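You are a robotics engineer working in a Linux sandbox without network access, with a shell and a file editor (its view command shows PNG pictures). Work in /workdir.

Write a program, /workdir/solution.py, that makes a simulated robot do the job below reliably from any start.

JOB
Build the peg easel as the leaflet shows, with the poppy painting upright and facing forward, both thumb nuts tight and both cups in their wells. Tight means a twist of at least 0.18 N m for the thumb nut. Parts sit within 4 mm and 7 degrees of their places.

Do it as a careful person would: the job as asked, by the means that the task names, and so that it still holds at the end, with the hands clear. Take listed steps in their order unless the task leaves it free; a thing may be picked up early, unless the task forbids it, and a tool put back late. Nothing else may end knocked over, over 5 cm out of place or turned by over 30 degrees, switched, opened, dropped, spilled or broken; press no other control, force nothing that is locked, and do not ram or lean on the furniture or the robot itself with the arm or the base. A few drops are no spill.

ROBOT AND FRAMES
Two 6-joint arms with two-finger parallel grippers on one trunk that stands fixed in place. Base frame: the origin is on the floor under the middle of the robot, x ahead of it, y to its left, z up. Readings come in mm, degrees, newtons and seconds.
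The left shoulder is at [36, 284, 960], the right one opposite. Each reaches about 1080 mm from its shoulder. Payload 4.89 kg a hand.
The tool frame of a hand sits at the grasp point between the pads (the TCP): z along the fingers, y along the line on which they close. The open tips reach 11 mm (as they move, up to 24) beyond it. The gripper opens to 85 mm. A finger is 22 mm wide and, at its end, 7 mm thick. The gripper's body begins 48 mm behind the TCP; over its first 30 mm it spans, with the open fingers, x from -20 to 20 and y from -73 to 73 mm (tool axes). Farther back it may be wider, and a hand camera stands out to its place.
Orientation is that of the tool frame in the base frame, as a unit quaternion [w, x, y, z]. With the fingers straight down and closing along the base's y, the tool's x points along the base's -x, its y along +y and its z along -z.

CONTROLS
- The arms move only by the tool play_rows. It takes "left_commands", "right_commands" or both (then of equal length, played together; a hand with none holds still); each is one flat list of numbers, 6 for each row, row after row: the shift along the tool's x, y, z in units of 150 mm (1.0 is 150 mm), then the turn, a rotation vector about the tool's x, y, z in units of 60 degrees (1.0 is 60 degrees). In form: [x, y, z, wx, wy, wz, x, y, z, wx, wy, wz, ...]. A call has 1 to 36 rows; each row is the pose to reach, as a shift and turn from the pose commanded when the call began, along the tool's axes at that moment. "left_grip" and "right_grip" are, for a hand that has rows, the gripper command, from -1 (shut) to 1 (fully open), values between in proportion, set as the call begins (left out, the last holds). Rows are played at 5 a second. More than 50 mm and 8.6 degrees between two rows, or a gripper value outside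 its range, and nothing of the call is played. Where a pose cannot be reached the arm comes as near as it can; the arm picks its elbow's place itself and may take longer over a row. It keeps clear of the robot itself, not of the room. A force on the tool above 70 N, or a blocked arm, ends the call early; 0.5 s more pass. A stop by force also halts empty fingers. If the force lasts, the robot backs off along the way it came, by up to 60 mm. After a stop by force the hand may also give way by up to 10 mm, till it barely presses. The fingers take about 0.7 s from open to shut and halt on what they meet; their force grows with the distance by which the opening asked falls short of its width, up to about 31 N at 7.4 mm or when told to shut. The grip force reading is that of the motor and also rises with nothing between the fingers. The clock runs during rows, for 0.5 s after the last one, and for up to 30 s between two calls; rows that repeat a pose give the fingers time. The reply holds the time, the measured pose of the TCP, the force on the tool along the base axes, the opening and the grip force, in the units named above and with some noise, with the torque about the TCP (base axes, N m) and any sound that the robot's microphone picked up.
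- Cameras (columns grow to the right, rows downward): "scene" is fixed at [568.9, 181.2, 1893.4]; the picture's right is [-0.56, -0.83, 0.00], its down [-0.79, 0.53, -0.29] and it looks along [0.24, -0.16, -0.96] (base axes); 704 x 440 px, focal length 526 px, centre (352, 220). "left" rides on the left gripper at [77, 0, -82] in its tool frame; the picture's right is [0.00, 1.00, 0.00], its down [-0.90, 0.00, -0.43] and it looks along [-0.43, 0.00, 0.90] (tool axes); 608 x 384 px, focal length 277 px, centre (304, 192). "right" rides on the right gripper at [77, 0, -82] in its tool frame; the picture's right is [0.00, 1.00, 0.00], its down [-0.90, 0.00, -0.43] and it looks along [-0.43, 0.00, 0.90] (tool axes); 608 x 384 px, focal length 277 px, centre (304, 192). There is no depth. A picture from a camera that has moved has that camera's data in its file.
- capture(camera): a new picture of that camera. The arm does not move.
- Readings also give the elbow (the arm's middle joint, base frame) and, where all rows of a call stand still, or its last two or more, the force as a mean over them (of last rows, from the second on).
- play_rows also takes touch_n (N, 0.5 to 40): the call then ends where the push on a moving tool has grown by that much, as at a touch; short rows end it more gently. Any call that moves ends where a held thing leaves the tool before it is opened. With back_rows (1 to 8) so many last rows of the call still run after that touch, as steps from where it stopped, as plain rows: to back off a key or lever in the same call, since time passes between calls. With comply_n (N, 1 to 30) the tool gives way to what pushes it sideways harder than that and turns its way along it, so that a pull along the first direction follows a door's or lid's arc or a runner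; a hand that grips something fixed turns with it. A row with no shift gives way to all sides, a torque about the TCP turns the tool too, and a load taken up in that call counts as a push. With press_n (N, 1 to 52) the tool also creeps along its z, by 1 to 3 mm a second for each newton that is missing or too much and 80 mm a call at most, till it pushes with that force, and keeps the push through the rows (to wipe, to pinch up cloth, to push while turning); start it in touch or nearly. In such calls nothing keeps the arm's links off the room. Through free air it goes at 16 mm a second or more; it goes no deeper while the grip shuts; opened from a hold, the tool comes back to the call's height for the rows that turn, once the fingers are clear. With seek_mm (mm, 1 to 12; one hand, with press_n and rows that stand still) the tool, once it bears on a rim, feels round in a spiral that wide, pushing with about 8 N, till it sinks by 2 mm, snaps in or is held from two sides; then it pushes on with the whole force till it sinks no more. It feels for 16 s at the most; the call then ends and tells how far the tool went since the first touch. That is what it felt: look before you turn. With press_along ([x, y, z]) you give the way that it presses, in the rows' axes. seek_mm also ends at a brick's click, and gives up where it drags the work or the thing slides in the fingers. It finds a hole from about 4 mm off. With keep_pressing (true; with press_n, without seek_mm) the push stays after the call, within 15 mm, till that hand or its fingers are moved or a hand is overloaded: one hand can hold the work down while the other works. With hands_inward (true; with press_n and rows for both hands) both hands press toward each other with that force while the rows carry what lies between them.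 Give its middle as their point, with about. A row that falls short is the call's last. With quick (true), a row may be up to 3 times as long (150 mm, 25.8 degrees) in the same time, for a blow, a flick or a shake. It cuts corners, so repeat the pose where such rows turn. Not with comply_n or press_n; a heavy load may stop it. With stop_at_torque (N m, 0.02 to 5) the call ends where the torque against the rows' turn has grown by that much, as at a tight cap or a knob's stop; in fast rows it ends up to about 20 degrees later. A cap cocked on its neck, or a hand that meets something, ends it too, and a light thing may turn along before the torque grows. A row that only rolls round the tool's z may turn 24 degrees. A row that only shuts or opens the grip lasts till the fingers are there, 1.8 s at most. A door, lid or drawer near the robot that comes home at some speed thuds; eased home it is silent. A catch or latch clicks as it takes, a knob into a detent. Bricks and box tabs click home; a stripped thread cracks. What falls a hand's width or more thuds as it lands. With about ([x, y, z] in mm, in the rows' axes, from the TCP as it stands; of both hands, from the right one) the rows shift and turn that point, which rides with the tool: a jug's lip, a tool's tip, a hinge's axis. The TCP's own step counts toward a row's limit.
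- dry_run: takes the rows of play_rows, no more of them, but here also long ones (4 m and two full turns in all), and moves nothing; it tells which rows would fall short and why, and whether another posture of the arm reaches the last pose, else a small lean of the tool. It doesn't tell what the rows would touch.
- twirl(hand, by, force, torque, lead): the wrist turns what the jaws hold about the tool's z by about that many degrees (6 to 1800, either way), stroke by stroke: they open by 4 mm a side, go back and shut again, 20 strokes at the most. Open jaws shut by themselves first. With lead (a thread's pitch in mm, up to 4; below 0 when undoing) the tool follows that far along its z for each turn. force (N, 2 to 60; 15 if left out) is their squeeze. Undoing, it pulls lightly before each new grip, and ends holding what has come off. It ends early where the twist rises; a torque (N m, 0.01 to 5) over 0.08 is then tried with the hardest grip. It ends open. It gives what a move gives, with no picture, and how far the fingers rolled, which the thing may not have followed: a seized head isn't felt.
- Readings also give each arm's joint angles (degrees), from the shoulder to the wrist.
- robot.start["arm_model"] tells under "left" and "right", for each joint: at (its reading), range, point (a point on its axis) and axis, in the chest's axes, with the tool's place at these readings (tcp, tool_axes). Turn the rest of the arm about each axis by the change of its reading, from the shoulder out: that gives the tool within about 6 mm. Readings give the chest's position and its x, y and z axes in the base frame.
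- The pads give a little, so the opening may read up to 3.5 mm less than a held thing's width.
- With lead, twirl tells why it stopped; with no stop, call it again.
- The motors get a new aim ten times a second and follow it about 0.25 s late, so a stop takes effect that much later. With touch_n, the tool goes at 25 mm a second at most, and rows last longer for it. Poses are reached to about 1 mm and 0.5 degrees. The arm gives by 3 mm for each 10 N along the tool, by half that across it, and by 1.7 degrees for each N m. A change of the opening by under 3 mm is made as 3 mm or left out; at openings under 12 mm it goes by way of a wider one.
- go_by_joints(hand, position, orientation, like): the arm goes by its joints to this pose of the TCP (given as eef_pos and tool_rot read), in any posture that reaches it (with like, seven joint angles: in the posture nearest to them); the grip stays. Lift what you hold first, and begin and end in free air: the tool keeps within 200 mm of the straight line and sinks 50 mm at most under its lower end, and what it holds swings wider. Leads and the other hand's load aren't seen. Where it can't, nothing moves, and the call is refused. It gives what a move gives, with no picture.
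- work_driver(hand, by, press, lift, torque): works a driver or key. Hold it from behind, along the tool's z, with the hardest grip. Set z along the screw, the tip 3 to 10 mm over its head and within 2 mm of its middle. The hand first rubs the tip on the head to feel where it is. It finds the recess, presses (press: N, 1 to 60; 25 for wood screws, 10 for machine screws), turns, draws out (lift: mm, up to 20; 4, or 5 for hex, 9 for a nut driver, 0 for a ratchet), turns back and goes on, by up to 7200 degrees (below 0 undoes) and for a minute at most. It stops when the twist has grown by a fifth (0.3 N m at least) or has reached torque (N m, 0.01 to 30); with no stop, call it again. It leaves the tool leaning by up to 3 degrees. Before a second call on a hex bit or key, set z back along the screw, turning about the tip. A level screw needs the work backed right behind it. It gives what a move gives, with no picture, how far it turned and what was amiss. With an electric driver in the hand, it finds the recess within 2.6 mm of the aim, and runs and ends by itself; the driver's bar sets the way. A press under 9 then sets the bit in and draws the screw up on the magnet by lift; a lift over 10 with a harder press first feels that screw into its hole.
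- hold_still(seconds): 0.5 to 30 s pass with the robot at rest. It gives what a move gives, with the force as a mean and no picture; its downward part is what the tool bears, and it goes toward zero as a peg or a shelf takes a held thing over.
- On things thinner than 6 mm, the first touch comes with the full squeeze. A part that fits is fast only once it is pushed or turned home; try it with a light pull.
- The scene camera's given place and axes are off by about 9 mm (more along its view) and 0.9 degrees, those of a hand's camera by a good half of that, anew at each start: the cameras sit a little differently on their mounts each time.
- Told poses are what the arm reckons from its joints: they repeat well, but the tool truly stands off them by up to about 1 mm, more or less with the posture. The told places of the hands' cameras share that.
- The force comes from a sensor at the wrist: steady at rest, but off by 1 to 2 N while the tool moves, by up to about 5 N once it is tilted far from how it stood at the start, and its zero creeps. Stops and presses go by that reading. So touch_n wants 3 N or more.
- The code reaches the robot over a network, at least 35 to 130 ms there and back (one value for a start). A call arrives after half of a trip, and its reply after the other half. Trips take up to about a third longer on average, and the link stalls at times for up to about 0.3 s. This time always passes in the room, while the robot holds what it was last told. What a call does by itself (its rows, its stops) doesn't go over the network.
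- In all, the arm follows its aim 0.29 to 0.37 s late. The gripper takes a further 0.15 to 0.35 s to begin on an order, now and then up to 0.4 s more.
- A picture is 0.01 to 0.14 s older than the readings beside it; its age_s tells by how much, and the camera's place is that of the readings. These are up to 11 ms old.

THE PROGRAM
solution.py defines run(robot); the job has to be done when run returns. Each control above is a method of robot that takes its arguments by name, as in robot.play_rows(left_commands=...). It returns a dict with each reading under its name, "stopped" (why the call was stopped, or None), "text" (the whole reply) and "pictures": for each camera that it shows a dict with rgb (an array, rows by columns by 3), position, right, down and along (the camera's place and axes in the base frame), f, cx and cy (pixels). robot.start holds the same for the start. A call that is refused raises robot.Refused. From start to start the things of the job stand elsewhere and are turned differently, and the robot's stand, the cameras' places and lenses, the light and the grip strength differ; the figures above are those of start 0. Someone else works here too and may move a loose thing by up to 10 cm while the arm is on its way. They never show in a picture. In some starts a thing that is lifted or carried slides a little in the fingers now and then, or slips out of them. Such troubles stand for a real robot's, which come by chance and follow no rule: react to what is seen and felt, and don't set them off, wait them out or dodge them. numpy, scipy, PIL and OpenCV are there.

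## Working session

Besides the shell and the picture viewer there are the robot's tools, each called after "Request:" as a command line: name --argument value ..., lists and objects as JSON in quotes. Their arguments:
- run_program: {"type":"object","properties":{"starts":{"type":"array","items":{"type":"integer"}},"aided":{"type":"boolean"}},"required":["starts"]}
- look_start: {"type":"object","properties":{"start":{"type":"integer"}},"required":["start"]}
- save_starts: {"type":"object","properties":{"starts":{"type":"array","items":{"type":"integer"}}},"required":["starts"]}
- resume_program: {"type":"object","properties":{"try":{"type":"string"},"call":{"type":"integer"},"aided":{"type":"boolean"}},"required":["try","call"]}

Start 0 reads:
t: 0.0
left_eef_pos: [608.5, 186.6, 1013.8]
left_tool_rot: [0.0, 0.0, 1.0, 0.0]
left_force: [0.0, 0.0, 0.0]
left_torque: [0.0, 0.0, 0.0]
left_finger_gap: 85.1
left_gripper_force: 0.0
left_joint angles: [10.1, 14.5, 0.0, 92.7, 107.2, 90.0, 10.1]
left_elbow: [162.9, 395.0, 1372.2]
right_eef_pos: [586.1, -265.6, 1037.7]
right_tool_rot: [0.0, 0.0, 1.0, 0.001]
right_force: [0.0, 0.0, 0.0]
right_torque: [0.0, 0.0, 0.0]
right_finger_gap: 85.1
right_gripper_force: 0.1
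right_joint angles: [2.2, 7.2, 0.0, 97.9, 105.1, 89.9, 2.2]
right_elbow: [113.1, -411.1, 1381.9]
chest position: [-0.2, -0.2, 959.9]
chest axes: [[1.0, 0.0, 0.0], [0.0, 1.0, 0.0], [0.0, 0.0, 1.0]]
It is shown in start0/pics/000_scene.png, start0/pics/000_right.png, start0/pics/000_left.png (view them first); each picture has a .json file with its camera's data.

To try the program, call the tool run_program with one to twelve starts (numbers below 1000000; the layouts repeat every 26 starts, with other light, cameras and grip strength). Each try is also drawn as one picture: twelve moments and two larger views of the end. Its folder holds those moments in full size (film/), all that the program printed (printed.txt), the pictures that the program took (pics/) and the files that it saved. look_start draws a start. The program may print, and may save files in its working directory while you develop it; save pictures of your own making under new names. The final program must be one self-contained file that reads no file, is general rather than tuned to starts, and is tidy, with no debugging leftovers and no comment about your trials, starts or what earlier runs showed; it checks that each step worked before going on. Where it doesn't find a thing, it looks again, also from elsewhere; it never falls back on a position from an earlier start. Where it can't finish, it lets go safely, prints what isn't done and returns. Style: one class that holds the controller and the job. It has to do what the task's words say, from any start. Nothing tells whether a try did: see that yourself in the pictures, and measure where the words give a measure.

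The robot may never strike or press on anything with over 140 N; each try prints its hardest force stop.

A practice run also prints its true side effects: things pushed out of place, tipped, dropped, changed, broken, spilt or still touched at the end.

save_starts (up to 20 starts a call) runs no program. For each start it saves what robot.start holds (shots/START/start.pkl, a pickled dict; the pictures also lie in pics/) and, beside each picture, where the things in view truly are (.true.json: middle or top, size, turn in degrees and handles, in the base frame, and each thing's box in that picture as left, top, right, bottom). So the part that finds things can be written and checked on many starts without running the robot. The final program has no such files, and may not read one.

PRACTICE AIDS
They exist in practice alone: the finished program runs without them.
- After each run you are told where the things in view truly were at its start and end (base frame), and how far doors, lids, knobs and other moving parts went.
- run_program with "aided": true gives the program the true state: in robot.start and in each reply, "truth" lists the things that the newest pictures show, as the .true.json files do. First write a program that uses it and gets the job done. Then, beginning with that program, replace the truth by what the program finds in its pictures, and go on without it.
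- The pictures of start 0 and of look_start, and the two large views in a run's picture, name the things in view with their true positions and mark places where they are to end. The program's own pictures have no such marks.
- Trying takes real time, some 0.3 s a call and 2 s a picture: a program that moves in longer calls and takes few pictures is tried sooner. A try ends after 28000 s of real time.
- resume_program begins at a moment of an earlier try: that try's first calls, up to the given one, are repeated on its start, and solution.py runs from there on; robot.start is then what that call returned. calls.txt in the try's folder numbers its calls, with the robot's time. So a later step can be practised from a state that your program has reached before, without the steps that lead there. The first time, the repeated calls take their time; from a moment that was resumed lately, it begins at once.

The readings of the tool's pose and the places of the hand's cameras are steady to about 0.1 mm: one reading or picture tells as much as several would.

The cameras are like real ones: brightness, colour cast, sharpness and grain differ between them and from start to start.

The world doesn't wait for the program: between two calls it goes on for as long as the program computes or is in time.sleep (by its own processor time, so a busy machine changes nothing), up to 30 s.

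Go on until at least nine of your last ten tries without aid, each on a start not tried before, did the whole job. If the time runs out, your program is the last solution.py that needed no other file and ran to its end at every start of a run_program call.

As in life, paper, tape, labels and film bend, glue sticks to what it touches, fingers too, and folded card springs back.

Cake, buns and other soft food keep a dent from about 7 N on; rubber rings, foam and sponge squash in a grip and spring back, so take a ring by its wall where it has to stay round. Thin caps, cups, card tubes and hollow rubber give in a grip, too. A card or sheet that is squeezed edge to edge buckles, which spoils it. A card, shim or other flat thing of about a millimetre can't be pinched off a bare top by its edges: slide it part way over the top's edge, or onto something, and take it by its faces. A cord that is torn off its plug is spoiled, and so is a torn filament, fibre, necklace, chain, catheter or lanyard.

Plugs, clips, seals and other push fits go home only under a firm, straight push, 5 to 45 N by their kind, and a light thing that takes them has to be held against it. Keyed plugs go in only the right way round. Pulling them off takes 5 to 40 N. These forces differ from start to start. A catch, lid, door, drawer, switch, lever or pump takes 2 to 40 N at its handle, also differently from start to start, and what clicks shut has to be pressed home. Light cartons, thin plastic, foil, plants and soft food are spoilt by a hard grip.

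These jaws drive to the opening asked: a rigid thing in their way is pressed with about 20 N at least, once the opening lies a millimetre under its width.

```bash
cd /workdir; ls -laR . | head -50; cat start0/pics/*.json; nproc; free -g; python3 -V
```

```text
.:
total 16
drwxr-xr-x  4 agent agent 4096 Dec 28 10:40 .
drwxr-xr-x 22 root  root  4096 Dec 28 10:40 ..
drwxr-xr-x  2 agent agent 4096 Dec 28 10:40 pics
drwxr-xr-x  3 agent agent 4096 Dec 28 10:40 start0

./pics:
total 8
drwxr-xr-x 2 agent agent 4096 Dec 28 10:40 .
drwxr-xr-x 4 agent agent 4096 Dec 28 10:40 ..

./start0:
total 12
drwxr-xr-x 3 agent agent 4096 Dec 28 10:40 .
drwxr-xr-x 4 agent agent 4096 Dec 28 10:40 ..
drwxr-xr-x 2 agent agent 4096 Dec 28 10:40 pics

./start0/pics:
total 1160
drwxr-xr-x 2 agent agent   4096 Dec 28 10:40 .
drwxr-xr-x 3 agent agent   4096 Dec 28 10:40 ..
-rw-r--r-- 1 agent agent    192 Jan  1  1970 000_left.json
-rw-r--r-- 1 agent agent 359784 Jan  1  1970 000_left.png
-rw-r--r-- 1 agent agent    195 Jan  1  1970 000_right.json
-rw-r--r-- 1 agent agent 319055 Jan  1  1970 000_right.png
-rw-r--r-- 1 agent agent    196 Jan  1  1970 000_scene.json
-rw-r--r-- 1 agent agent 486289 Jan  1  1970 000_scene.png
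{"position": [531.9, 186.4, 1095.4], "right": [-0.001, 1.0, 0.0009], "down": [0.9029, 0.0005, 0.4299], "along": [0.4299, 0.0012, -0.9029], "f": 277.4, "cx": 304.0, "cy": 192.0, "age_s": 0.036}{"position": [509.6, -265.5, 1119.2], "right": [-0.0001, 1.0, 0.0029], "down": [0.9028, -0.0012, 0.4302], "along": [0.4302, 0.0026, -0.9028], "f": 277.4, "cx": 304.0, "cy": 192.0, "age_s": 0.027}{"position": [568.9, 181.2, 1893.4], "right": [-0.5593, -0.829, 0.0], "down": [-0.7928, 0.5349, -0.2921], "along": [0.2421, -0.1634, -0.9564], "f": 526.5, "cx": 352.0, "cy": 220.0, "age_s": 0.073}2
               total        used        free      shared  buff/cache   available
Mem:               3           0           3           0           0           3
Swap:              0           0           0
Python 3.13.15
```

View /workdir/start0/pics/000_scene.png

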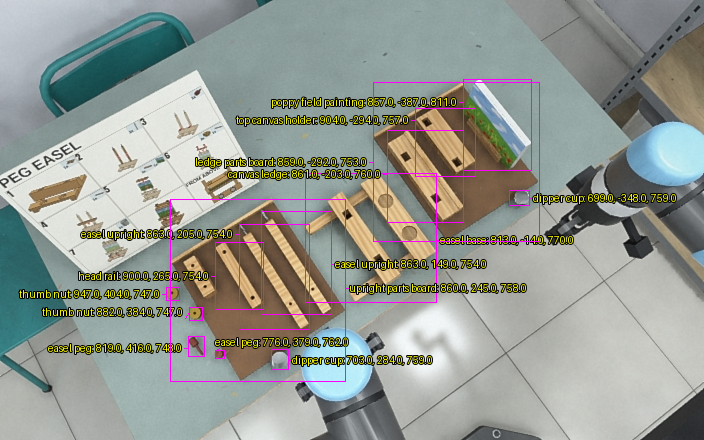

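View /workdir/start0/pics/000_right.png

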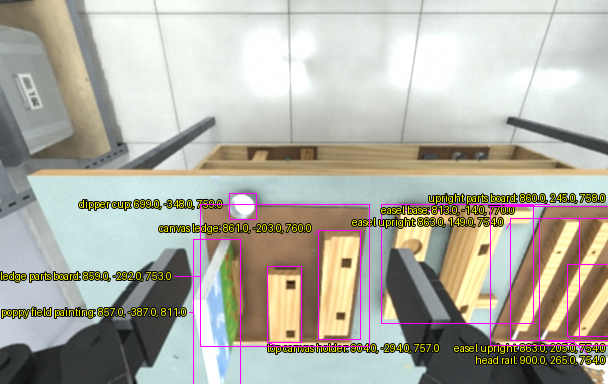

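View /workdir/start0/pics/000_left.png

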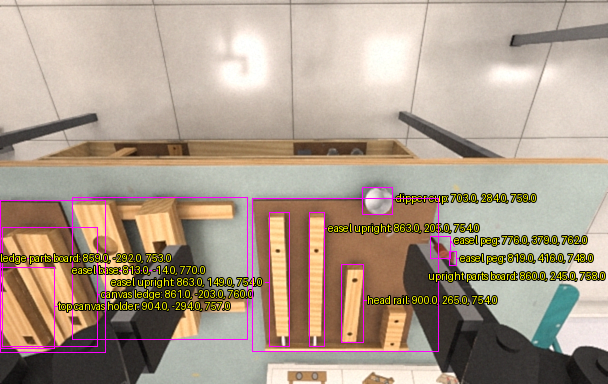

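Request:
save_starts --starts '[0,1,2,3,4,5,6,7,8,9,10,11,12]'

```text
shots/0: start.pkl, pics/000_scene.true.json, pics/000_right.true.json, pics/000_left.true.json
shots/1: start.pkl, pics/000_scene.true.json, pics/000_right.true.json, pics/000_left.true.json
shots/2: start.pkl, pics/000_scene.true.json, pics/000_right.true.json, pics/000_left.true.json
shots/3: start.pkl, pics/000_scene.true.json, pics/000_right.true.json, pics/000_left.true.json
shots/4: start.pkl, pics/000_scene.true.json, pics/000_right.true.json, pics/000_left.true.json
shots/5: start.pkl, pics/000_scene.true.json, pics/000_right.true.json, pics/000_left.true.json
shots/6: start.pkl, pics/000_scene.true.json, pics/000_right.true.json, pics/000_left.true.json
shots/7: start.pkl, pics/000_scene.true.json, pics/000_right.true.json, pics/000_left.true.json
shots/8: start.pkl, pics/000_scene.true.json, pics/000_right.true.json, pics/000_left.true.json
shots/9: start.pkl, pics/000_scene.true.json, pics/000_right.true.json, pics/000_left.true.json
shots/10: start.pkl, pics/000_scene.true.json, pics/000_right.true.json, pics/000_left.true.json
shots/11: start.pkl, pics/000_scene.true.json, pics/000_right.true.json, pics/000_left.true.json
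shots/12: start.pkl, pics/000_scene.true.json, pics/000_right.true.json, pics/000_left.true.json
```

Request:
look_start --start 1

```text
t: 0.0
left_eef_pos: [409.7, 573.3, 1101.9]
left_tool_rot: [0.002, 0.0, 1.0, 0.001]
left_force: [0.0, 0.0, 0.0]
left_torque: [0.0, 0.0, 0.0]
left_finger_gap: 85.1
left_gripper_force: 0.1
left_joint angles: [-44.2, -18.5, 0.0, 111.3, 93.0, 90.0, -44.3]
left_elbow: [-32.2, 321.1, 1362.8]
right_eef_pos: [652.0, -348.0, 1068.4]
right_tool_rot: [0.0, 0.001, 1.0, 0.0]
right_force: [0.0, 0.0, 0.0]
right_torque: [0.0, 0.0, 0.0]
right_finger_gap: 85.1
right_gripper_force: 0.0
right_joint angles: [-6.0, 12.8, 0.0, 86.6, 99.4, 90.0, -6.0]
right_elbow: [154.9, -422.9, 1374.1]
chest position: [0.0, -0.1, 960.0]
chest axes: [[1.0, 0.0, 0.0], [0.0, 1.0, 0.0], [0.0, 0.0, 1.0]]
pictures: runs/002_start1/pics/000_scene.png, runs/002_start1/pics/000_right.png, runs/002_start1/pics/000_left.png
```

```bash
cd /workdir; ls -R shots/0 runs; cat shots/0/pics/000_scene.true.json; python3 -c "
import pickle
d=pickle.load(open('shots/0/start.pkl','rb'))
for k,v in d.items():
    if k=='pictures':
        for c,p in v.items(): print(c,{a:(b if a!='rgb' else b.shape) for a,b in p.items()})
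    else: print(k,v)
"; pip list 2>/dev/null
```

```text
runs:
002_start1

runs/002_start1:
pics

runs/002_start1/pics:
000_left.json
000_left.png
000_right.json
000_right.png
000_scene.json
000_scene.png

shots/0:
pics
start.pkl

shots/0/pics:
000_left.json
000_left.png
000_left.true.json
000_right.json
000_right.png
000_right.true.json
000_scene.json
000_scene.png
000_scene.true.json
{"time_s": 0.0, "things": [{"name": "easel base", "centre": [813.0, -14.0, 770.0], "size": [220.0, 205.0, 59.0], "yaw": 0.0, "tilt": 0, "foot_top_z": [740.0, 799.0], "box": [305, 173, 436, 302]}, {"name": "easel upright", "centre": [863.0, 205.0, 754.0], "size": [20.0, 16.0, 270.0], "yaw": -90.0, "tilt": 90, "foot_top_z": [746.0, 762.0], "box": [239, 224, 309, 329]}, {"name": "easel peg", "centre": [776.0, 379.0, 762.0], "size": [16.0, 16.0, 44.0], "yaw": 1.0, "tilt": 0, "foot_top_z": [740.0, 784.0], "box": [215, 350, 224, 358]}, {"name": "dipper cup", "centre": [703.0, 284.0, 759.0], "size": [35.0, 35.0, 30.0], "yaw": 102.0, "tilt": 21, "foot_top_z": [738.0, 781.0], "box": [271, 349, 288, 369]}, {"name": "easel upright", "centre": [863.0, 149.0, 754.0], "size": [20.0, 16.0, 270.0], "yaw": -90.0, "tilt": 90, "foot_top_z": [746.0, 762.0], "box": [261, 211, 331, 314]}, {"name": "easel peg", "centre": [819.0, 416.0, 748.0], "size": [16.0, 16.0, 44.0], "yaw": 96.0, "tilt": 90, "foot_top_z": [738.0, 758.0], "box": [188, 336, 204, 356]}, {"name": "dipper cup", "centre": [699.0, -348.0, 759.0], "size": [35.0, 35.0, 30.0], "yaw": 149.0, "tilt": 19, "foot_top_z": [737.0, 781.0], "box": [509, 190, 529, 205]}, {"name": "canvas ledge", "centre": [861.0, -203.0, 760.0], "size": [220.0, 54.0, 29.0], "yaw": -1.0, "tilt": 0, "foot_top_z": [746.0, 775.0], "box": [387, 130, 463, 222]}, {"name": "poppy field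 painting", "centre": [857.0, -387.0, 811.0], "size": [180.0, 16.0, 130.0], "yaw": 179.0, "tilt": 0, "foot_top_z": [746.0, 876.0], "box": [463, 79, 531, 170]}, {"name": "top canvas holder", "centre": [904.0, -294.0, 757.0], "size": [160.0, 54.0, 23.0], "yaw": -1.0, "tilt": 0, "foot_top_z": [746.0, 769.0], "box": [415, 108, 475, 176]}, {"name": "head rail", "centre": [900.0, 265.0, 754.0], "size": [160.0, 24.0, 16.0], "yaw": 0.0, "tilt": 0, "foot_top_z": [746.0, 762.0], "box": [215, 242, 263, 309]}, {"name": "thumb nut", "centre": [947.0, 404.0, 747.0], "size": [26.0, 26.0, 14.0], "yaw": 102.0, "tilt": 0, "foot_top_z": [740.0, 754.0], "box": [166, 287, 179, 300]}, {"name": "thumb nut", "centre": [882.0, 384.0, 747.0], "size": [26.0, 26.0, 14.0], "yaw": 45.0, "tilt": 3, "foot_top_z": [739.0, 756.0], "box": [189, 307, 202, 320]}, {"name": "upright parts board", "centre": [860.0, 245.0, 758.0], "size": [260.0, 300.0, 36.0], "yaw": -90.0, "tilt": 0, "foot_top_z": [740.0, 776.0], "box": [170, 199, 345, 381]}, {"name": "ledge parts board", "centre": [859.0, -292.0, 753.0], "size": [260.0, 300.0, 26.0], "yaw": -91.0, "tilt": 0, "foot_top_z": [740.0, 766.0], "box": [373, 82, 539, 241]}]}stopped None
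text t: 0.0
left_eef_pos: [608.5, 186.6, 1013.8]
left_tool_rot: [0.0, 0.0, 1.0, 0.0]
left_force: [0.0, 0.0, 0.0]
left_torque: [0.0, 0.0, 0.0]
left_finger_gap: 85.1
left_gripper_force: 0.0
left_joint angles: [10.1, 14.5, 0.0, 92.7, 107.2, 90.0, 10.1]
left_elbow: [162.9, 395.0, 1372.2]
right_eef_pos: [586.1, -265.6, 1037.7]
right_tool_rot: [0.0, 0.0, 1.0, 0.001]
right_force: [0.0, 0.0, 0.0]
right_torque: [0.0, 0.0, 0.0]
right_finger_gap: 85.1
right_gripper_force: 0.1
right_joint angles: [2.2, 7.2, 0.0, 97.9, 105.1, 89.9, 2.2]
right_elbow: [113.1, -411.1, 1381.9]
chest position: [-0.2, -0.2, 959.9]
chest axes: [[1.0, 0.0, 0.0], [0.0, 1.0, 0.0], [0.0, 0.0, 1.0]]
t 0.0
left_eef_pos [608.5, 186.6, 1013.8]
left_tool_rot [0.0, 0.0, 1.0, 0.0]
left_force [0.0, 0.0, 0.0]
left_torque [0.0, 0.0, 0.0]
left_finger_gap 85.1
left_gripper_force 0.0
left_joint angles [10.1, 14.5, 0.0, 92.7, 107.2, 90.0, 10.1]
left_elbow [162.9, 395.0, 1372.2]
right_eef_pos [586.1, -265.6, 1037.7]
right_tool_rot [0.0, 0.0, 1.0, 0.001]
right_force [0.0, 0.0, 0.0]
right_torque [0.0, 0.0, 0.0]
right_finger_gap 85.1
right_gripper_force 0.1
right_joint angles [2.2, 7.2, 0.0, 97.9, 105.1, 89.9, 2.2]
right_elbow [113.1, -411.1, 1381.9]
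chest position [-0.2, -0.2, 959.9]
chest axes [[1.0, 0.0, 0.0], [0.0, 1.0, 0.0], [0.0, 0.0, 1.0]]
scene {'position': array([ 568.9,  181.2, 1893.4]), 'right': array([-0.5593, -0.829 ,  0.    ]), 'down': array([-0.7928,  0.5349, -0.2921]), 'along': array([ 0.2421, -0.1634, -0.9564]), 'f': 526.5, 'cx': 352.0, 'cy': 220.0, 'age_s': 0.073, 'rgb': (440, 704, 3)}
right {'position': array([ 509.6, -265.5, 1119.2]), 'right': array([-1.0e-04,  1.0e+00,  2.9e-03]), 'down': array([ 0.9028, -0.0012,  0.4302]), 'along': array([ 0.4302,  0.0026, -0.9028]), 'f': 277.4, 'cx': 304.0, 'cy': 192.0, 'age_s': 0.027, 'rgb': (384, 608, 3)}
left {'position': array([ 531.9,  186.4, 1095.4]), 'right': array([-1.e-03,  1.e+00,  9.e-04]), 'down': array([9.029e-01, 5.000e-04, 4.299e-01]), 'along': array([ 0.4299,  0.0012, -0.9029]), 'f': 277.4, 'cx': 304.0, 'cy': 192.0, 'age_s': 0.036, 'rgb': (384, 608, 3)}
arm_model {'left': {'at': [10.06, 14.47, 0.0, 92.7, 107.19, 90.0, 10.07], 'range': [[-170.0, 170.0], [-95.0, 112.0], [0.0, 0.0], [2.0, 164.0], [-66.0, 273.0], [-170.0, 170.0], [-175.0, 175.0]], 'point': [[60.0, 420.0, 0.0], [35.9, 284.1, 0.0], [35.9, 284.1, 0.0], [163.3, 394.6, 411.5], [532.1, 329.1, 295.8], [509.9, 204.1, 295.8], [608.4, 186.6, 195.9]], 'axis': [[0.0, 0.0, -1.0], [0.1747, 0.9846, 0.0], [0.0, 0.0, 0.0], [0.1747, 0.9846, 0.0], [-0.1747, -0.9846, 0.0], [0.9846, -0.1747, 0.0003], [-0.0003, 0.0001, 1.0]], 'slides': [False, False, False, False, False, False, False], 'tcp': [608.4, 186.6, 53.8], 'tool_axes': [[-1.0, -0.0002, -0.0003], [-0.0002, 1.0, -0.0001], [0.0003, -0.0001, -1.0]]}, 'right': {'at': [2.17, 7.16, 0.0, 97.92, 105.13, 89.89, 2.21], 'range': [[-170.0, 170.0], [-95.0, 112.0], [0.0, 0.0], [2.0, 164.0], [-66.0, 273.0], [-170.0, 170.0], [-175.0, 175.0]], 'point': [[60.0, -420.0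, 0.0], [54.8, -282.1, 0.0], [54.8, -282.1, 0.0], [112.7, -411.0, 421.7], [490.9, -396.7, 319.7], [486.1, -269.8, 319.7], [586.1, -265.8, 219.8]], 'axis': [[0.0, 0.0, 1.0], [-0.0379, 0.9993, 0.0], [0.0, 0.0, 0.0], [-0.0379, 0.9993, 0.0], [0.0379, -0.9993, 0.0], [-0.9993, -0.0379, -0.0008], [0.0008, 0.002, -1.0]], 'slides': [False, False, False, False, False, False, False], 'tcp': [586.2, -265.5, 77.7], 'tool_axes': [[-1.0, 0.0006, -0.0008], [0.0006, 1.0, 0.002], [0.0008, 0.002, -1.0]]}}
```

View /workdir/runs/002_start1/pics/000_scene.png

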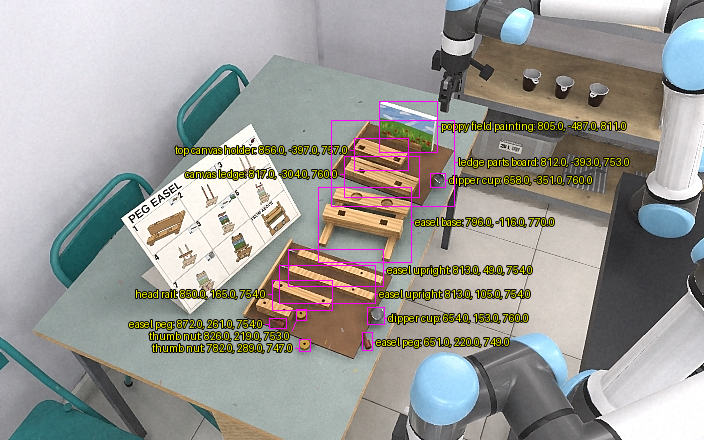

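Request:
save_starts --starts '[13,14,15,16,17,18,19,20,21,22,23,24,25]'

```text
shots/13: start.pkl, pics/000_scene.true.json, pics/000_right.true.json, pics/000_left.true.json
shots/14: start.pkl, pics/000_scene.true.json, pics/000_right.true.json, pics/000_left.true.json
shots/15: start.pkl, pics/000_scene.true.json, pics/000_right.true.json, pics/000_left.true.json
shots/16: start.pkl, pics/000_scene.true.json, pics/000_right.true.json, pics/000_left.true.json
shots/17: start.pkl, pics/000_scene.true.json, pics/000_right.true.json, pics/000_left.true.json
shots/18: start.pkl, pics/000_scene.true.json, pics/000_right.true.json, pics/000_left.true.json
shots/19: start.pkl, pics/000_scene.true.json, pics/000_right.true.json, pics/000_left.true.json
shots/20: start.pkl, pics/000_scene.true.json, pics/000_right.true.json, pics/000_left.true.json
shots/21: start.pkl, pics/000_scene.true.json, pics/000_right.true.json, pics/000_left.true.json
shots/22: start.pkl, pics/000_scene.true.json, pics/000_right.true.json, pics/000_left.true.json
shots/23: start.pkl, pics/000_scene.true.json, pics/000_right.true.json, pics/000_left.true.json
shots/24: start.pkl, pics/000_scene.true.json, pics/000_right.true.json, pics/000_left.true.json
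shots/25: start.pkl, pics/000_scene.true.json, pics/000_right.true.json, pics/000_left.true.json
```

```bash
cd /workdir; mkdir -p dev tmp; cat > dev/mont.py <<'E'
import sys, pickle, numpy as np, cv2
def mont(ims, cols, labels=None):
    h=max(i.shape[0] for i in ims); w=max(i.shape[1] for i in ims)
    rows=(len(ims)+cols-1)//cols
    out=np.zeros((rows*h,cols*w,3),np.uint8)
    for k,i in enumerate(ims):
        r,c=divmod(k,cols)
        out[r*h:r*h+i.shape[0],c*w:c*w+i.shape[1]]=i
        if labels: cv2.putText(out,str(labels[k]),(c*w+4,r*h+18),0,0.6,(255,0,255),2)
    return out
def save(fn,rgb): cv2.imwrite(fn,np.ascontiguousarray(rgb[...,::-1]))
E
python3 -c "
import sys; sys.path.insert(0,'dev')
from mont import *
ims=[pickle.load(open(f'shots/{s}/start.pkl','rb'))['pictures']['scene']['rgb'] for s in range(6)]
save('tmp/m.png',mont(ims,2,list(range(6))))
"
```

```text
(no output)
```

View /workdir/tmp/m.png

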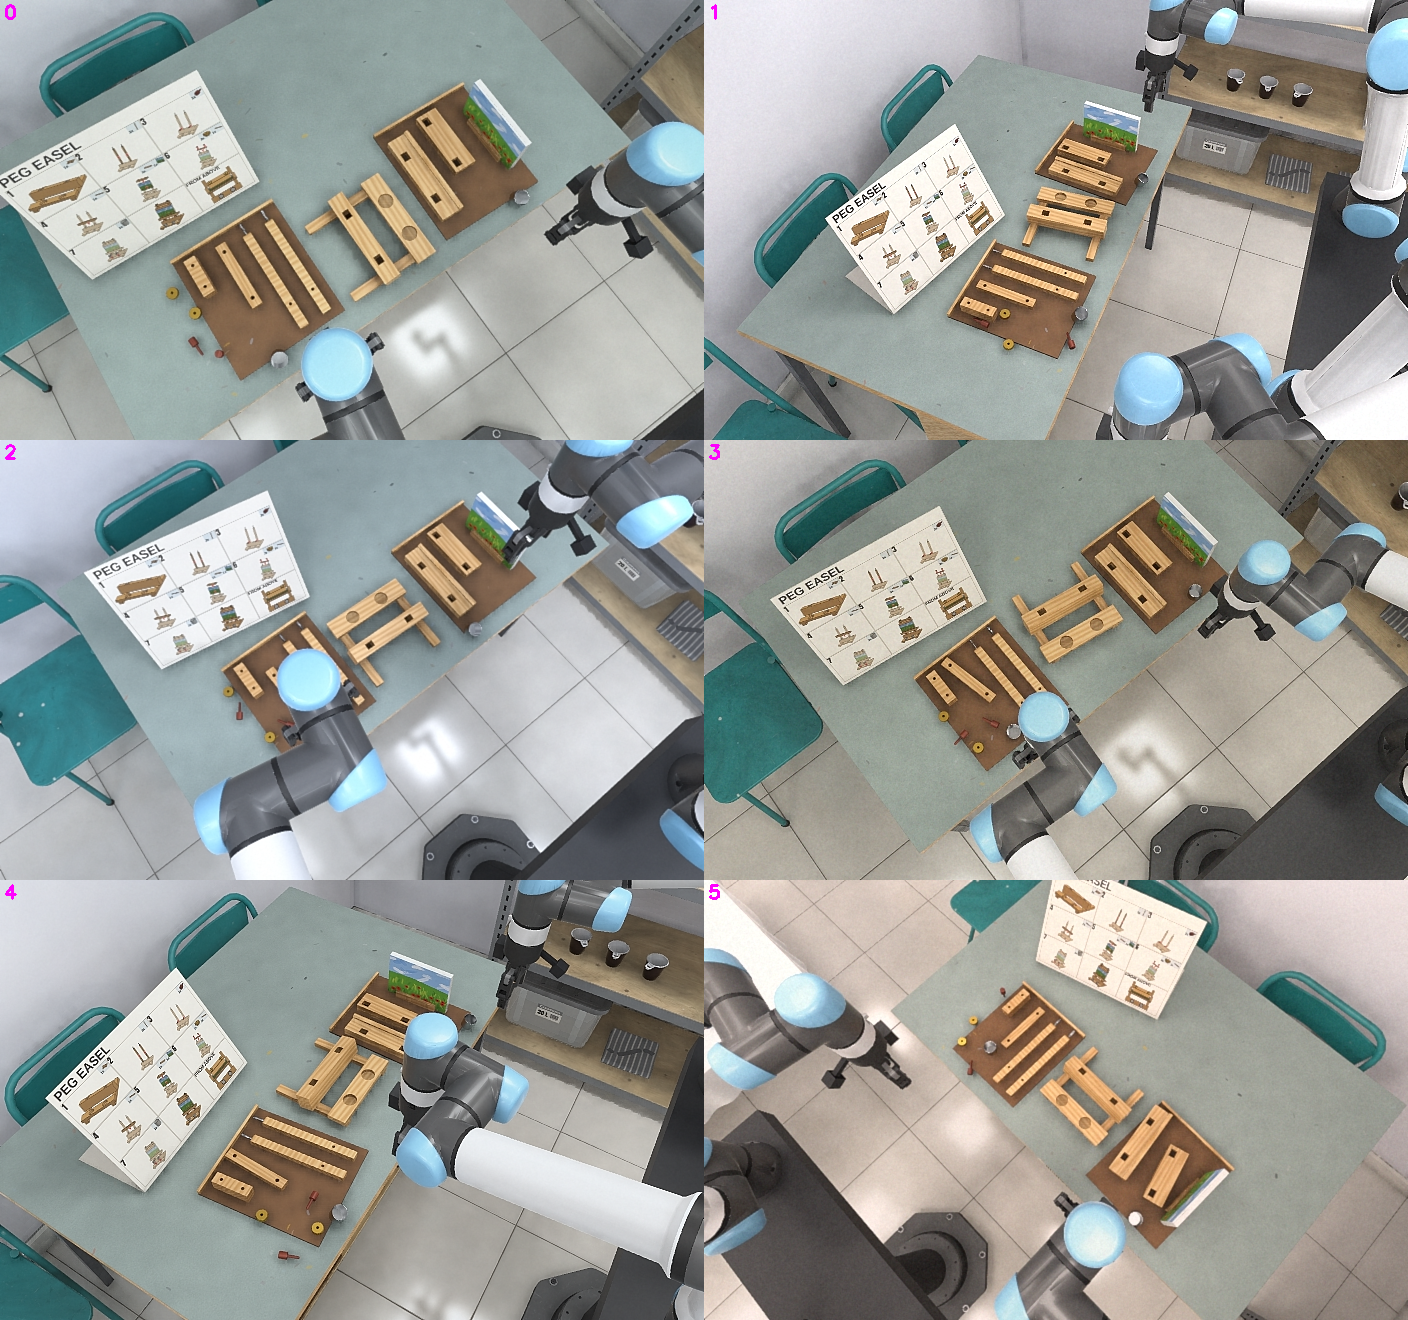

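```bash
cd /workdir; cat > dev/truth.py <<'E'
import json,pickle
def truth(s):
    out=[]
    for c in ['scene','left','right']:
        for t in json.load(open(f'/workdir/shots/{s}/pics/000_{c}.true.json'))['things']:
            if not any(o['name']==t['name'] and o['centre']==t['centre'] for o in out): out.append(t)
    return out
E
python3 -c "
import sys; sys.path.insert(0,'dev')
from truth import *
import collections
T=collections.defaultdict(list)
for s in range(26):
    for t in truth(s): T[t['name']].append((s,t))
for n,l in T.items():
    print(n, set(tuple(t['size']) for s,t in l), set(k for s,t in l for k in t))
    d=collections.defaultdict(list)
    for s,t in l: d[s].append('%4d %4d %3d y%4d t%3d'%(*t['centre'],t['yaw'],t['tilt']))
    if n in ('easel base','easel peg','dipper cup','poppy field painting','thumb nut'):
        for s in d: print('  ',s,' | '.join(d[s]))
"
```

```text
easel base {(220.0, 205.0, 59.0)} {'foot_top_z', 'box', 'yaw', 'name', 'size', 'tilt', 'centre'}
   0  813  -14 770 y   0 t  0
   1  796 -116 770 y   6 t  0
   2  784 -111 770 y  88 t  0
   3  856  -35 770 y -98 t  0
   4  913   15 770 y -89 t  0
   5  845  -72 770 y -92 t  0
   6  866  -31 770 y  86 t  0
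   7  861   71 770 y -95 t  0
   8  819 -130 770 y -90 t  0
   9  847  -71 770 y -91 t  0
   10  876  -24 770 y  -4 t  0
   11  832  -27 770 y -90 t  0
   12  876 -131 770 y   9 t  0
   13  830   65 770 y -85 t  0
   14  880  -30 770 y  83 t  0
   15  811 -126 770 y -92 t  0
   16  919 -130 770 y -90 t  0
   17  779  -72 770 y -93 t  0
   18  929 -140 770 y   7 t  0
   19  907  -18 770 y -88 t  0
   20  817   32 770 y -93 t  0
   21  900   28 770 y -91 t  0
   22  835  -72 770 y -93 t  0
   23  882   56 770 y -93 t  0
   24  874  -24 770 y -90 t  0
   25  818  -19 770 y -90 t  0
easel upright {(20.0, 16.0, 270.0)} {'foot_top_z', 'box', 'yaw', 'name', 'size', 'tilt', 'centre'}
easel peg {(16.0, 16.0, 44.0)} {'foot_top_z', 'box', 'yaw', 'name', 'size', 'tilt', 'centre'}
   0  776  379 762 y   1 t  0 |  819  416 748 y  96 t 90
   1  651  220 749 y  39 t 92 |  872  261 754 y -94 t 90
   2  750  224 754 y -59 t 90 |  846  296 748 y  56 t 90
   3  763  372 754 y  10 t 90 |  749  292 754 y -66 t 90
   4  741  453 748 y 112 t 90 |  769  326 754 y   6 t 90
   5  886  337 762 y-130 t  0 |  658  239 749 y -51 t 92
   6  659  354 749 y -79 t 93 |  890  393 762 y 146 t  0
   7  737  428 754 y-151 t 90 |  940  481 762 y  79 t  0
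   8  853  240 772 y -84 t  0 |  802  224 754 y -97 t 90
   9  896  334 762 y-146 t  0 |  893  247 754 y -87 t 90
   10  824  331 754 y -88 t 90 |  883  391 762 y 128 t  0
   11  870  305 754 y -79 t 90 |  845  368 754 y-111 t 90
   12  920  219 754 y-106 t 90 |  780  203 754 y 103 t 90
   13  732  390 754 y -36 t 90 |  710  473 754 y -17 t 90
   14  751  393 762 y-162 t  0 |  797  391 762 y -82 t  0
   15  761  366 748 y  89 t 90 |  877  283 762 y-165 t  0
   16  764  290 762 y -35 t  0 |  889  287 762 y  15 t  0
   17  686  268 754 y -18 t 90 |  771  278 754 y-131 t 90
   18  771  232 754 y 118 t 90 |  926  210 754 y 174 t 90
   19  719  312 754 y  68 t 90 |  950  374 754 y -13 t 90
   20  775  439 762 y 178 t  0 |  843  362 754 y  33 t 90
   21  976  414 754 y-107 t 90 |  855  419 754 y  80 t 90
   22  779  334 762 y 174 t  0 |  905  249 756 y-172 t 96
   23  797  482 762 y -36 t  0 |  737  486 762 y  52 t  0
   24  732  317 754 y  84 t 90 |  851  301 754 y-122 t 90
   25  843  303 754 y  38 t 90 |  752  304 754 y -22 t 90
dipper cup {(35.0, 35.0, 30.0)} {'foot_top_z', 'box', 'yaw', 'name', 'size', 'tilt', 'centre'}
   0  703  284 759 y 102 t 21 |  699 -348 759 y 149 t 19
   1  654  153 760 y 104 t 24 |  658 -351 760 y -83 t 24
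   2  679  160 761 y-126 t  0 |  653 -292 759 y-169 t 21
   3  690  263 761 y   8 t  0 |  678 -322 761 y  93 t  0
   4  702  326 759 y -77 t 21 |  698 -335 758 y -55 t 15
   5  736  234 761 y  75 t  0 |  672 -380 761 y 176 t  0
   6  648  286 758 y  81 t 15 |  709 -340 761 y 134 t  0
   7  766  382 761 y  77 t  0 |  794 -187 761 y-126 t  0
   8  702  160 761 y -84 t  0 |  657 -403 761 y-136 t  0
   9  705  220 761 y -90 t  0 |  683 -320 761 y 179 t  0
   10  713  259 761 y -78 t  0 |  721 -272 761 y  81 t  0
   11  690  269 761 y-143 t  0 |  692 -294 761 y  56 t  0
   12  815  162 761 y -87 t  0 |  784 -401 761 y  95 t  0
   13  649  430 759 y  38 t 16 |  661 -168 761 y-178 t  0
   14  779  271 761 y 105 t  0 |  799 -326 761 y -92 t  0
   15  653  212 759 y  34 t 21 |  668 -422 759 y-154 t 18
   16  805  170 761 y -90 t  0 |  765 -309 759 y 117 t 21
   17  705  220 761 y -90 t  0 |  685 -361 761 y -54 t  0
   18  764  165 761 y  94 t  0 |  802 -384 761 y-114 t  0
   19  701  252 759 y -58 t 18 |  704 -225 758 y 159 t 15
   20  695  327 761 y -64 t  0 |  650 -325 759 y 133 t 17
   21  705  341 758 y  23 t 15 |  704 -317 759 y -32 t 18
   22  652  260 759 y  14 t 20 |  661 -366 761 y 100 t  0
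   23  676  370 761 y -21 t  0 |  652 -298 759 y 146 t 20
   24  755  270 761 y -90 t  0 |  746 -327 761 y -73 t  0
   25  705  270 761 y -90 t  0 |  721 -333 761 y -97 t  0
canvas ledge {(220.0, 54.0, 29.0)} {'foot_top_z', 'box', 'yaw', 'name', 'size', 'tilt', 'centre'}
poppy field painting {(180.0, 16.0, 130.0)} {'foot_top_z', 'box', 'yaw', 'name', 'size', 'tilt', 'centre'}
   0  857 -387 811 y 179 t  0
   1  805 -487 811 y 176 t  0
   2  810 -500 811 y 180 t  0
   3  810 -400 811 y 180 t  0
   4  860 -350 811 y-180 t  0
   5  805 -443 811 y 177 t  0
   6  810 -400 811 y 180 t  0
   7  866 -293 811 y 180 t  0
   8  797 -489 811 y-177 t  0
   9  790 -436 811 y 179 t  0
   10  864 -382 811 y-178 t  0
   11  800 -396 811 y-174 t  0
   12  924 -497 811 y-179 t  0
   13  800 -298 811 y 179 t  0
   14  871 -398 811 y-179 t  0
   15  824 -492 811 y 177 t  0
   16  931 -487 811 y-177 t  0
   17  810 -450 811 y-180 t  0
   18  910 -500 811 y 180 t  0
   19  852 -393 811 y 175 t  0
   20  810 -350 811 y 180 t  0
   21  864 -334 811 y-179 t  0
   22  803 -444 811 y-177 t  0
   23  810 -300 811 y-180 t  0
   24  856 -393 811 y 179 t  0
   25  812 -395 811 y 177 t  0
top canvas holder {(160.0, 54.0, 23.0)} {'foot_top_z', 'box', 'yaw', 'name', 'size', 'tilt', 'centre'}
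head rail {(160.0, 24.0, 16.0)} {'foot_top_z', 'box', 'yaw', 'name', 'size', 'tilt', 'centre'}
thumb nut {(26.0, 26.0, 14.0)} {'foot_top_z', 'box', 'yaw', 'name', 'size', 'tilt', 'centre'}
   0  947  404 747 y 102 t  0 |  882  384 747 y  45 t  3
   1  826  219 753 y -23 t  0 |  782  289 747 y  50 t  0
   2  902  291 747 y 155 t  0 |  745  273 753 y-178 t  0
   3  831  372 753 y 113 t  0 |  717  353 753 y  19 t  0
   4  840  411 753 y -64 t  0 |  722  374 753 y  92 t  0
   5  764  343 747 y  46 t  0 |  694  314 753 y 165 t  0
   6  803  390 753 y   1 t 90 |  790  313 753 y-125 t  0
   7  735  480 751 y 173 t 49 |  841  412 753 y -47 t  0
   8  813  282 751 y 143 t 48 |  754  266 753 y 178 t  0
   9  823  253 753 y-112 t  0 |  843  341 747 y -82 t  0
   10  968  384 747 y -79 t  3 |  760  382 750 y 139 t 30
   11  702  327 753 y-106 t  0 |  915  383 750 y -51 t 27
   12  797  261 753 y   3 t  0 |  927  279 750 y  69 t 42
   13  820  429 753 y-176 t  0 |  858  491 747 y 138 t  0
   14  905  385 747 y 151 t  3 |  968  380 751 y  90 t 50
   15  797  283 747 y -31 t  4 |  712  294 747 y  57 t  0
   16  809  222 753 y -52 t  0 |  952  293 747 y-143 t  0
   17  679  339 747 y -85 t  0 |  865  340 747 y -43 t  0
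   18  787  290 747 y  28 t  0 |  850  237 753 y  79 t  0
   19  873  308 753 y -81 t  0 |  754  383 747 y 119 t  4
   20  728  432 750 y-176 t 30 |  915  455 747 y  34 t  0
   21  917  354 753 y -80 t  0 |  778  357 753 y 108 t  0
   22  800  264 753 y -52 t  0 |  854  344 747 y 162 t  0
   23  889  397 753 y -51 t  0 |  809  392 753 y   8 t  0
   24  906  381 750 y 111 t 45 |  798  390 747 y  82 t  0
   25  713  395 747 y-164 t  0 |  655  321 751 y -98 t 48
upright parts board {(260.0, 300.0, 36.0)} {'foot_top_z', 'box', 'yaw', 'name', 'size', 'tilt', 'centre'}
ledge parts board {(260.0, 300.0, 26.0)} {'foot_top_z', 'box', 'yaw', 'name', 'size', 'tilt', 'centre'}
```

```bash
cd /workdir; cat > dev/explore_base.py <<'E'
import numpy as np, pickle, cv2
from scipy.spatial.transform import Rotation as Rot
def q2R(q): return Rot.from_quat([q[1],q[2],q[3],q[0]]).as_matrix()
def R2q(R):
    x,y,z,w=Rot.from_matrix(R).as_quat(); return [w,x,y,z]
def Rz(d): return Rot.from_euler('z',d,degrees=True).as_matrix()
def Ry(d): return Rot.from_euler('y',d,degrees=True).as_matrix()
def Rx(d): return Rot.from_euler('x',d,degrees=True).as_matrix()
DOWN=np.diag([-1.,1.,-1.])
CAM=np.array([77.,0,-82]); ALONG=np.array([-0.43,0,0.903])
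class X:
    def __init__(s,robot):
        s.r=robot; s.last=robot.start; s.n=0
    def pose(s,h): return np.array(s.last[h+'_eef_pos'],float), q2R(s.last[h+'_tool_rot'])
    def move(s,h,p,R=None,step=40,ang=8,grip=None,**kw):
        p0,R0=s.pose(h)
        if R is None: R=R0
        d=R0.T@(np.array(p,float)-p0); w=Rot.from_matrix(R0.T@R).as_rotvec(degrees=True)
        n=int(max(1,np.ceil(np.linalg.norm(d)/step),np.ceil(np.linalg.norm(w)/ang)))
        rows=[]
        for i in range(1,n+1): rows+=list(d*i/n/150)+list(w*i/n/60)
        a={h+'_commands':[float(v) for v in rows]}
        if grip is not None: a[h+'_grip']=grip
        s.last=s.r.play_rows(**a,**kw)
        return s.last
    def cap(s,c,name=None):
        r=s.r.capture(camera=c); s.last={**s.last,**r}
        p=r['pictures'][c]
        if name: pickle.dump({'pic':p,'reply':{k:v for k,v in r.items() if k!='pictures'}},open(name+'.pkl','wb')); cv2.imwrite(name+'.png',p['rgb'][...,::-1])
        return p
    def lookat(s,h,target,dist,yaw=0,pitch=0):
        R=Rz(yaw)@Ry(pitch)@DOWN
        p=np.array(target,float)-R@ALONG*dist-R@CAM
        return s.move(h,p,R)
E
cat dev/explore_base.py > solution.py; cat >> solution.py <<'E'
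def run(robot):
    x=X(robot)
    print([a for a in dir(robot) if not a.startswith('_')])
    r=x.move('left',[700,350,1100]); print(r['text']); print(r.keys())
    r=x.lookat('left',[1130,330,860],380,0,-20); print(r['text']); x.cap('left','leaf0')
    for i,t in enumerate([[1170,470,920],[1170,330,920],[1170,200,920],[1110,470,830],[1110,330,830],[1110,200,830]]):
        r=x.lookat('left',t,220,0,-20); print(r['stopped'],r['left_eef_pos']); x.cap('left','leaf%d'%(i+1))
    x.cap('scene','sc')
E
python3 - <<'E'
import pickle,numpy as np
d=pickle.load(open('/workdir/shots/0/start.pkl','rb'))['pictures']['scene']
def ray(u,v,z):
    r=d['along']+d['right']*(u-d['cx'])/d['f']+d['down']*(v-d['cy'])/d['f']
    return d['position']+r*(z-d['position'][2])/r[2]
print(ray(92,279,740),ray(258,182,740))
for z in (900,950,1000): print(ray(198,71,z),ray(0,172,z))
E
```

```text
[1069.67621528  537.9293669   740.        ] [1061.14959376  114.61079443  740.        ]
[1285.24808678   99.00175527  900.        ] [1304.3123577   546.68585009  900.        ]
[1249.192717    103.13897314  950.        ] [1267.29744137  528.29014593  950.        ]
[1213.13734722  107.27619101 1000.        ] [1230.28252504  509.89444178 1000.        ]
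```

```bash
cd /workdir; cat dev/explore_base.py > solution.py; cat >> solution.py <<'E'
def run(robot):
    x=X(robot)
    print([a for a in dir(robot) if not a.startswith('_')])
    r=x.move('left',[700,350,1100]); print(r['text']); print(r.keys())
    r=x.lookat('left',[1140,326,860],330,0,-30); print(r['text']); x.cap('left','leaf0')
    for i,t in enumerate([[1190,470,920],[1190,326,920],[1190,190,920],[1140,190,850],[1140,326,850],[1140,470,850],[1090,470,780],[1090,326,780],[1090,190,780]]):
        r=x.lookat('left',np.array(t)+[-10,0,15],165,0,-30); print(r['stopped'],r['left_eef_pos']); x.cap('left','leaf%d'%(i+1))
    x.cap('scene','sc')
E
```

```text
(no output)
```

Request:
run_program --starts '[0]' --aided true

```text
start 0: the program ran to its end; ended at 16 s after 22 calls; force stops 0; side effects: none; picture: runs/004_start0/film.png
truly, at the start (base frame, mm): easel base middle [813.0, -14.0, 770.0], turned 0.0 degrees; easel upright middle [863.0, 205.0, 754.0], turned -90.0 degrees; easel peg middle [776.0, 379.0, 762.0], turned 1.0 degrees; dipper cup middle [703.0, 284.0, 759.0], turned 102.0 degrees; easel upright middle [863.0, 149.0, 754.0], turned -90.0 degrees; easel peg middle [819.0, 416.0, 748.0], turned 96.0 degrees; dipper cup middle [699.0, -348.0, 759.0], turned 149.0 degrees; canvas ledge middle [861.0, -203.0, 760.0], turned -1.0 degrees; poppy field painting middle [857.0, -387.0, 811.0], turned 179.0 degrees; top canvas holder middle [904.0, -294.0, 757.0], turned -1.0 degrees; head rail middle [900.0, 265.0, 754.0], turned 0.0 degrees; thumb nut middle [947.0, 404.0, 747.0], turned 102.0 degrees; thumb nut middle [882.0, 384.0, 747.0], turned 45.0 degrees; upright parts board middle [860.0, 245.0, 758.0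], turned -90.0 degrees; ledge parts board middle [859.0, -292.0, 753.0], turned -91.0 degrees
truly, at the end (base frame, mm): easel base middle [813.0, -14.0, 770.0], turned 0.0 degrees; easel upright middle [863.0, 205.0, 754.0], turned -90.0 degrees; dipper cup middle [703.0, 284.0, 759.0], turned 102.0 degrees; easel upright middle [863.0, 149.0, 754.0], turned -90.0 degrees; dipper cup middle [699.0, -348.0, 759.0], turned 149.0 degrees; canvas ledge middle [861.0, -203.0, 760.0], turned -1.0 degrees; poppy field painting middle [857.0, -387.0, 811.0], turned 179.0 degrees; top canvas holder middle [904.0, -294.0, 757.0], turned -1.0 degrees; head rail middle [900.0, 265.0, 754.0], turned 0.0 degrees; peg easel leaflet middle [1165.0, 324.0, 873.0], turned -91.0 degrees; upright parts board middle [860.0, 245.0, 758.0], turned -90.0 degrees; ledge parts board middle [859.0, -292.0, 753.0], turned -91.0 degrees
['Refused', 'start']
t: 1.9
left_eef_pos: [699.8, 350.1, 1100.0]
left_tool_rot: [0.0, 0.0, 1.0, -0.001]
left_force: [0.7, -0.5, 0.3]
left_torque: [0.09, 0.1, 0.0]
left_finger_gap: 85.1
left_gripper_force: 0.0
left_joint angles: [-5.8, 18.9, 0.0, 73.9, 92.9, 89.9, -5.8]
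left_elbow: [197.9, 426.9, 1362.0]
right_eef_pos: [586.2, -265.6, 1037.8]
right_tool_rot: [0.001, 0.0, 1.0, 0.001]
right_force: [0.2, 0.3, -0.1]
right_torque: [-0.05, 0.02, 0.01]
right_finger_gap: 85.1
right_gripper_force: 0.0
right_joint angles: [2.2, 7.2, 0.0, 97.9, 105.1, 89.9, 2.2]
right_elbow: [113.1, -411.1, 1381.9]
left joints allow a turn about the tool's z of: [170.0, -180.0]
chest position: [-0.2, -0.2, 959.9]
chest axes: [[1.0, 0.0001, 0.0], [-0.0001, 1.0, 0.0001], [0.0, -0.0001, 1.0]]
dict_keys(['stopped', 'text', 't', 'left_eef_pos', 'left_tool_rot', 'left_force', 'left_torque', 'left_finger_gap', 'left_gripper_force', 'left_joint angles', 'left_elbow', 'right_eef_pos', 'right_tool_rot', 'right_force', 'right_torque', 'right_finger_gap', 'right_gripper_force', 'right_joint angles', 'right_elbow', "left joints allow a turn about the tool's z of", 'chest position', 'chest axes', 'truth', 'pictures'])
t: 4.3
left_eef_pos: [974.8, 326.0, 1014.1]
left_tool_rot: [0.256, -0.002, 0.967, 0.001]
left_force: [1.3, 0.2, -0.6]
left_torque: [0.04, 0.11, -0.01]
left_finger_gap: 85.1
left_gripper_force: 0.1
left_joint angles: [-2.8, 48.1, 0.0, 51.9, 129.7, 88.8, -2.3]
left_elbow: [377.0, 429.0, 1243.9]
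right_eef_pos: [586.2, -265.5, 1037.7]
right_tool_rot: [0.0, 0.0, 1.0, 0.001]
right_force: [-0.3, 0.0, -0.1]
right_torque: [0.01, -0.07, 0.01]
right_finger_gap: 85.1
right_gripper_force: 0.1
right_joint angles: [2.2, 7.2, 0.0, 97.9, 105.1, 89.9, 2.2]
right_elbow: [113.1, -411.1, 1381.9]
left joints allow a turn about the tool's z of: [170.0, -170.0]
chest position: [-0.1, -0.1, 959.9]
chest axes: [[1.0, -0.0001, -0.0001], [0.0001, 1.0, -0.0001], [0.0001, 0.0001, 1.0]]
None [1070.0, 403.4, 1005.0]
None [1070.7, 402.5, 1004.9]
None [1072.2, 393.1, 1003.6]
None [1073.7, 370.4, 994.4]
None [1075.2, 365.8, 986.9]
None [1080.0, 392.8, 971.5]
None [1051.5, 469.5, 856.5]
None [1051.9, 326.6, 855.5]
None [1052.3, 189.7, 855.2]
```

```bash
cd /workdir; ls -R runs/004_start0 | head -70; cat runs/004_start0/calls.txt | cut -c1-200
```

```text
runs/004_start0:
calls.txt
film
film.png
leaf0.pkl
leaf0.png
leaf1.pkl
leaf1.png
leaf2.pkl
leaf2.png
leaf3.pkl
leaf3.png
leaf4.pkl
leaf4.png
leaf5.pkl
leaf5.png
leaf6.pkl
leaf6.png
leaf7.pkl
leaf7.png
leaf8.pkl
leaf8.png
leaf9.pkl
leaf9.png
pics
printed.txt
sc.pkl
sc.png
solution.py

runs/004_start0/film:
00_0s.png
01_0s.png
02_6s.png
03_6s.png
04_6s.png
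05_11s.png
06_11s.png
07_16s.png
08_16s.png
09_16s.png
10_16s.png
11_16s.png

runs/004_start0/pics:
000_left.json
000_left.png
000_right.json
000_right.png
000_scene.json
000_scene.png
003_left.json
003_left.png
006_left.json
006_left.png
008_left.json
008_left.png
010_left.json
010_left.png
012_left.json
012_left.png
014_left.json
014_left.png
017_left.json
017_left.png
019_left.json
019_left.png
021_left.json
021_left.png
023_left.json
1 1.9 s play_rows
2 4.3 s play_rows
3 4.3 s capture
4 6.0 s play_rows
5 6.1 s capture
6 7.0 s play_rows
7 7.0 s capture
8 8.0 s play_rows
9 8.1 s capture
10 8.9 s play_rows
11 9.0 s capture
12 9.9 s play_rows
13 9.9 s capture
14 11.2 s play_rows
15 11.2 s capture
16 12.7 s play_rows
17 12.7 s capture
18 14.2 s play_rows
19 14.3 s capture
20 15.7 s play_rows
21 15.8 s capture
22 15.9 s capture
```

View /workdir/runs/004_start0/film.png

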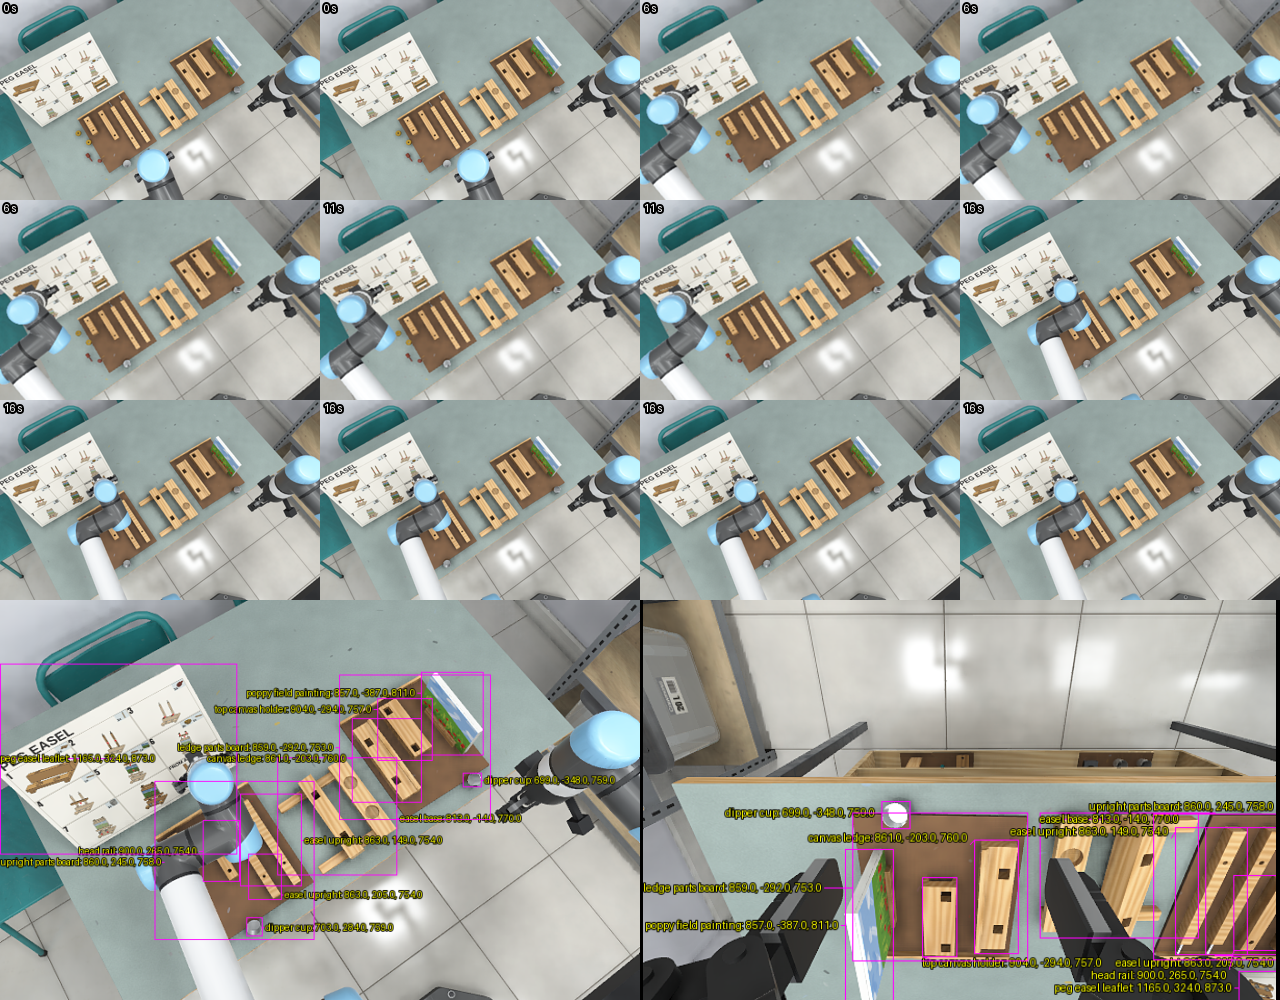

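```bash
cd /workdir; python3 -c "
import sys; sys.path.insert(0,'dev')
from mont import *
L=lambda i: cv2.resize(cv2.imread(f'runs/004_start0/leaf{i}.png')[::-1,::-1,::-1],None,fx=2.4,fy=2.4,interpolation=cv2.INTER_CUBIC)
save('tmp/a.png',L(0)); save('tmp/b.png',L(4)); save('tmp/c.png',L(7)); save('tmp/d.png',L(8)); save('tmp/e.png',L(9))
"
```

```text
(no output)
```

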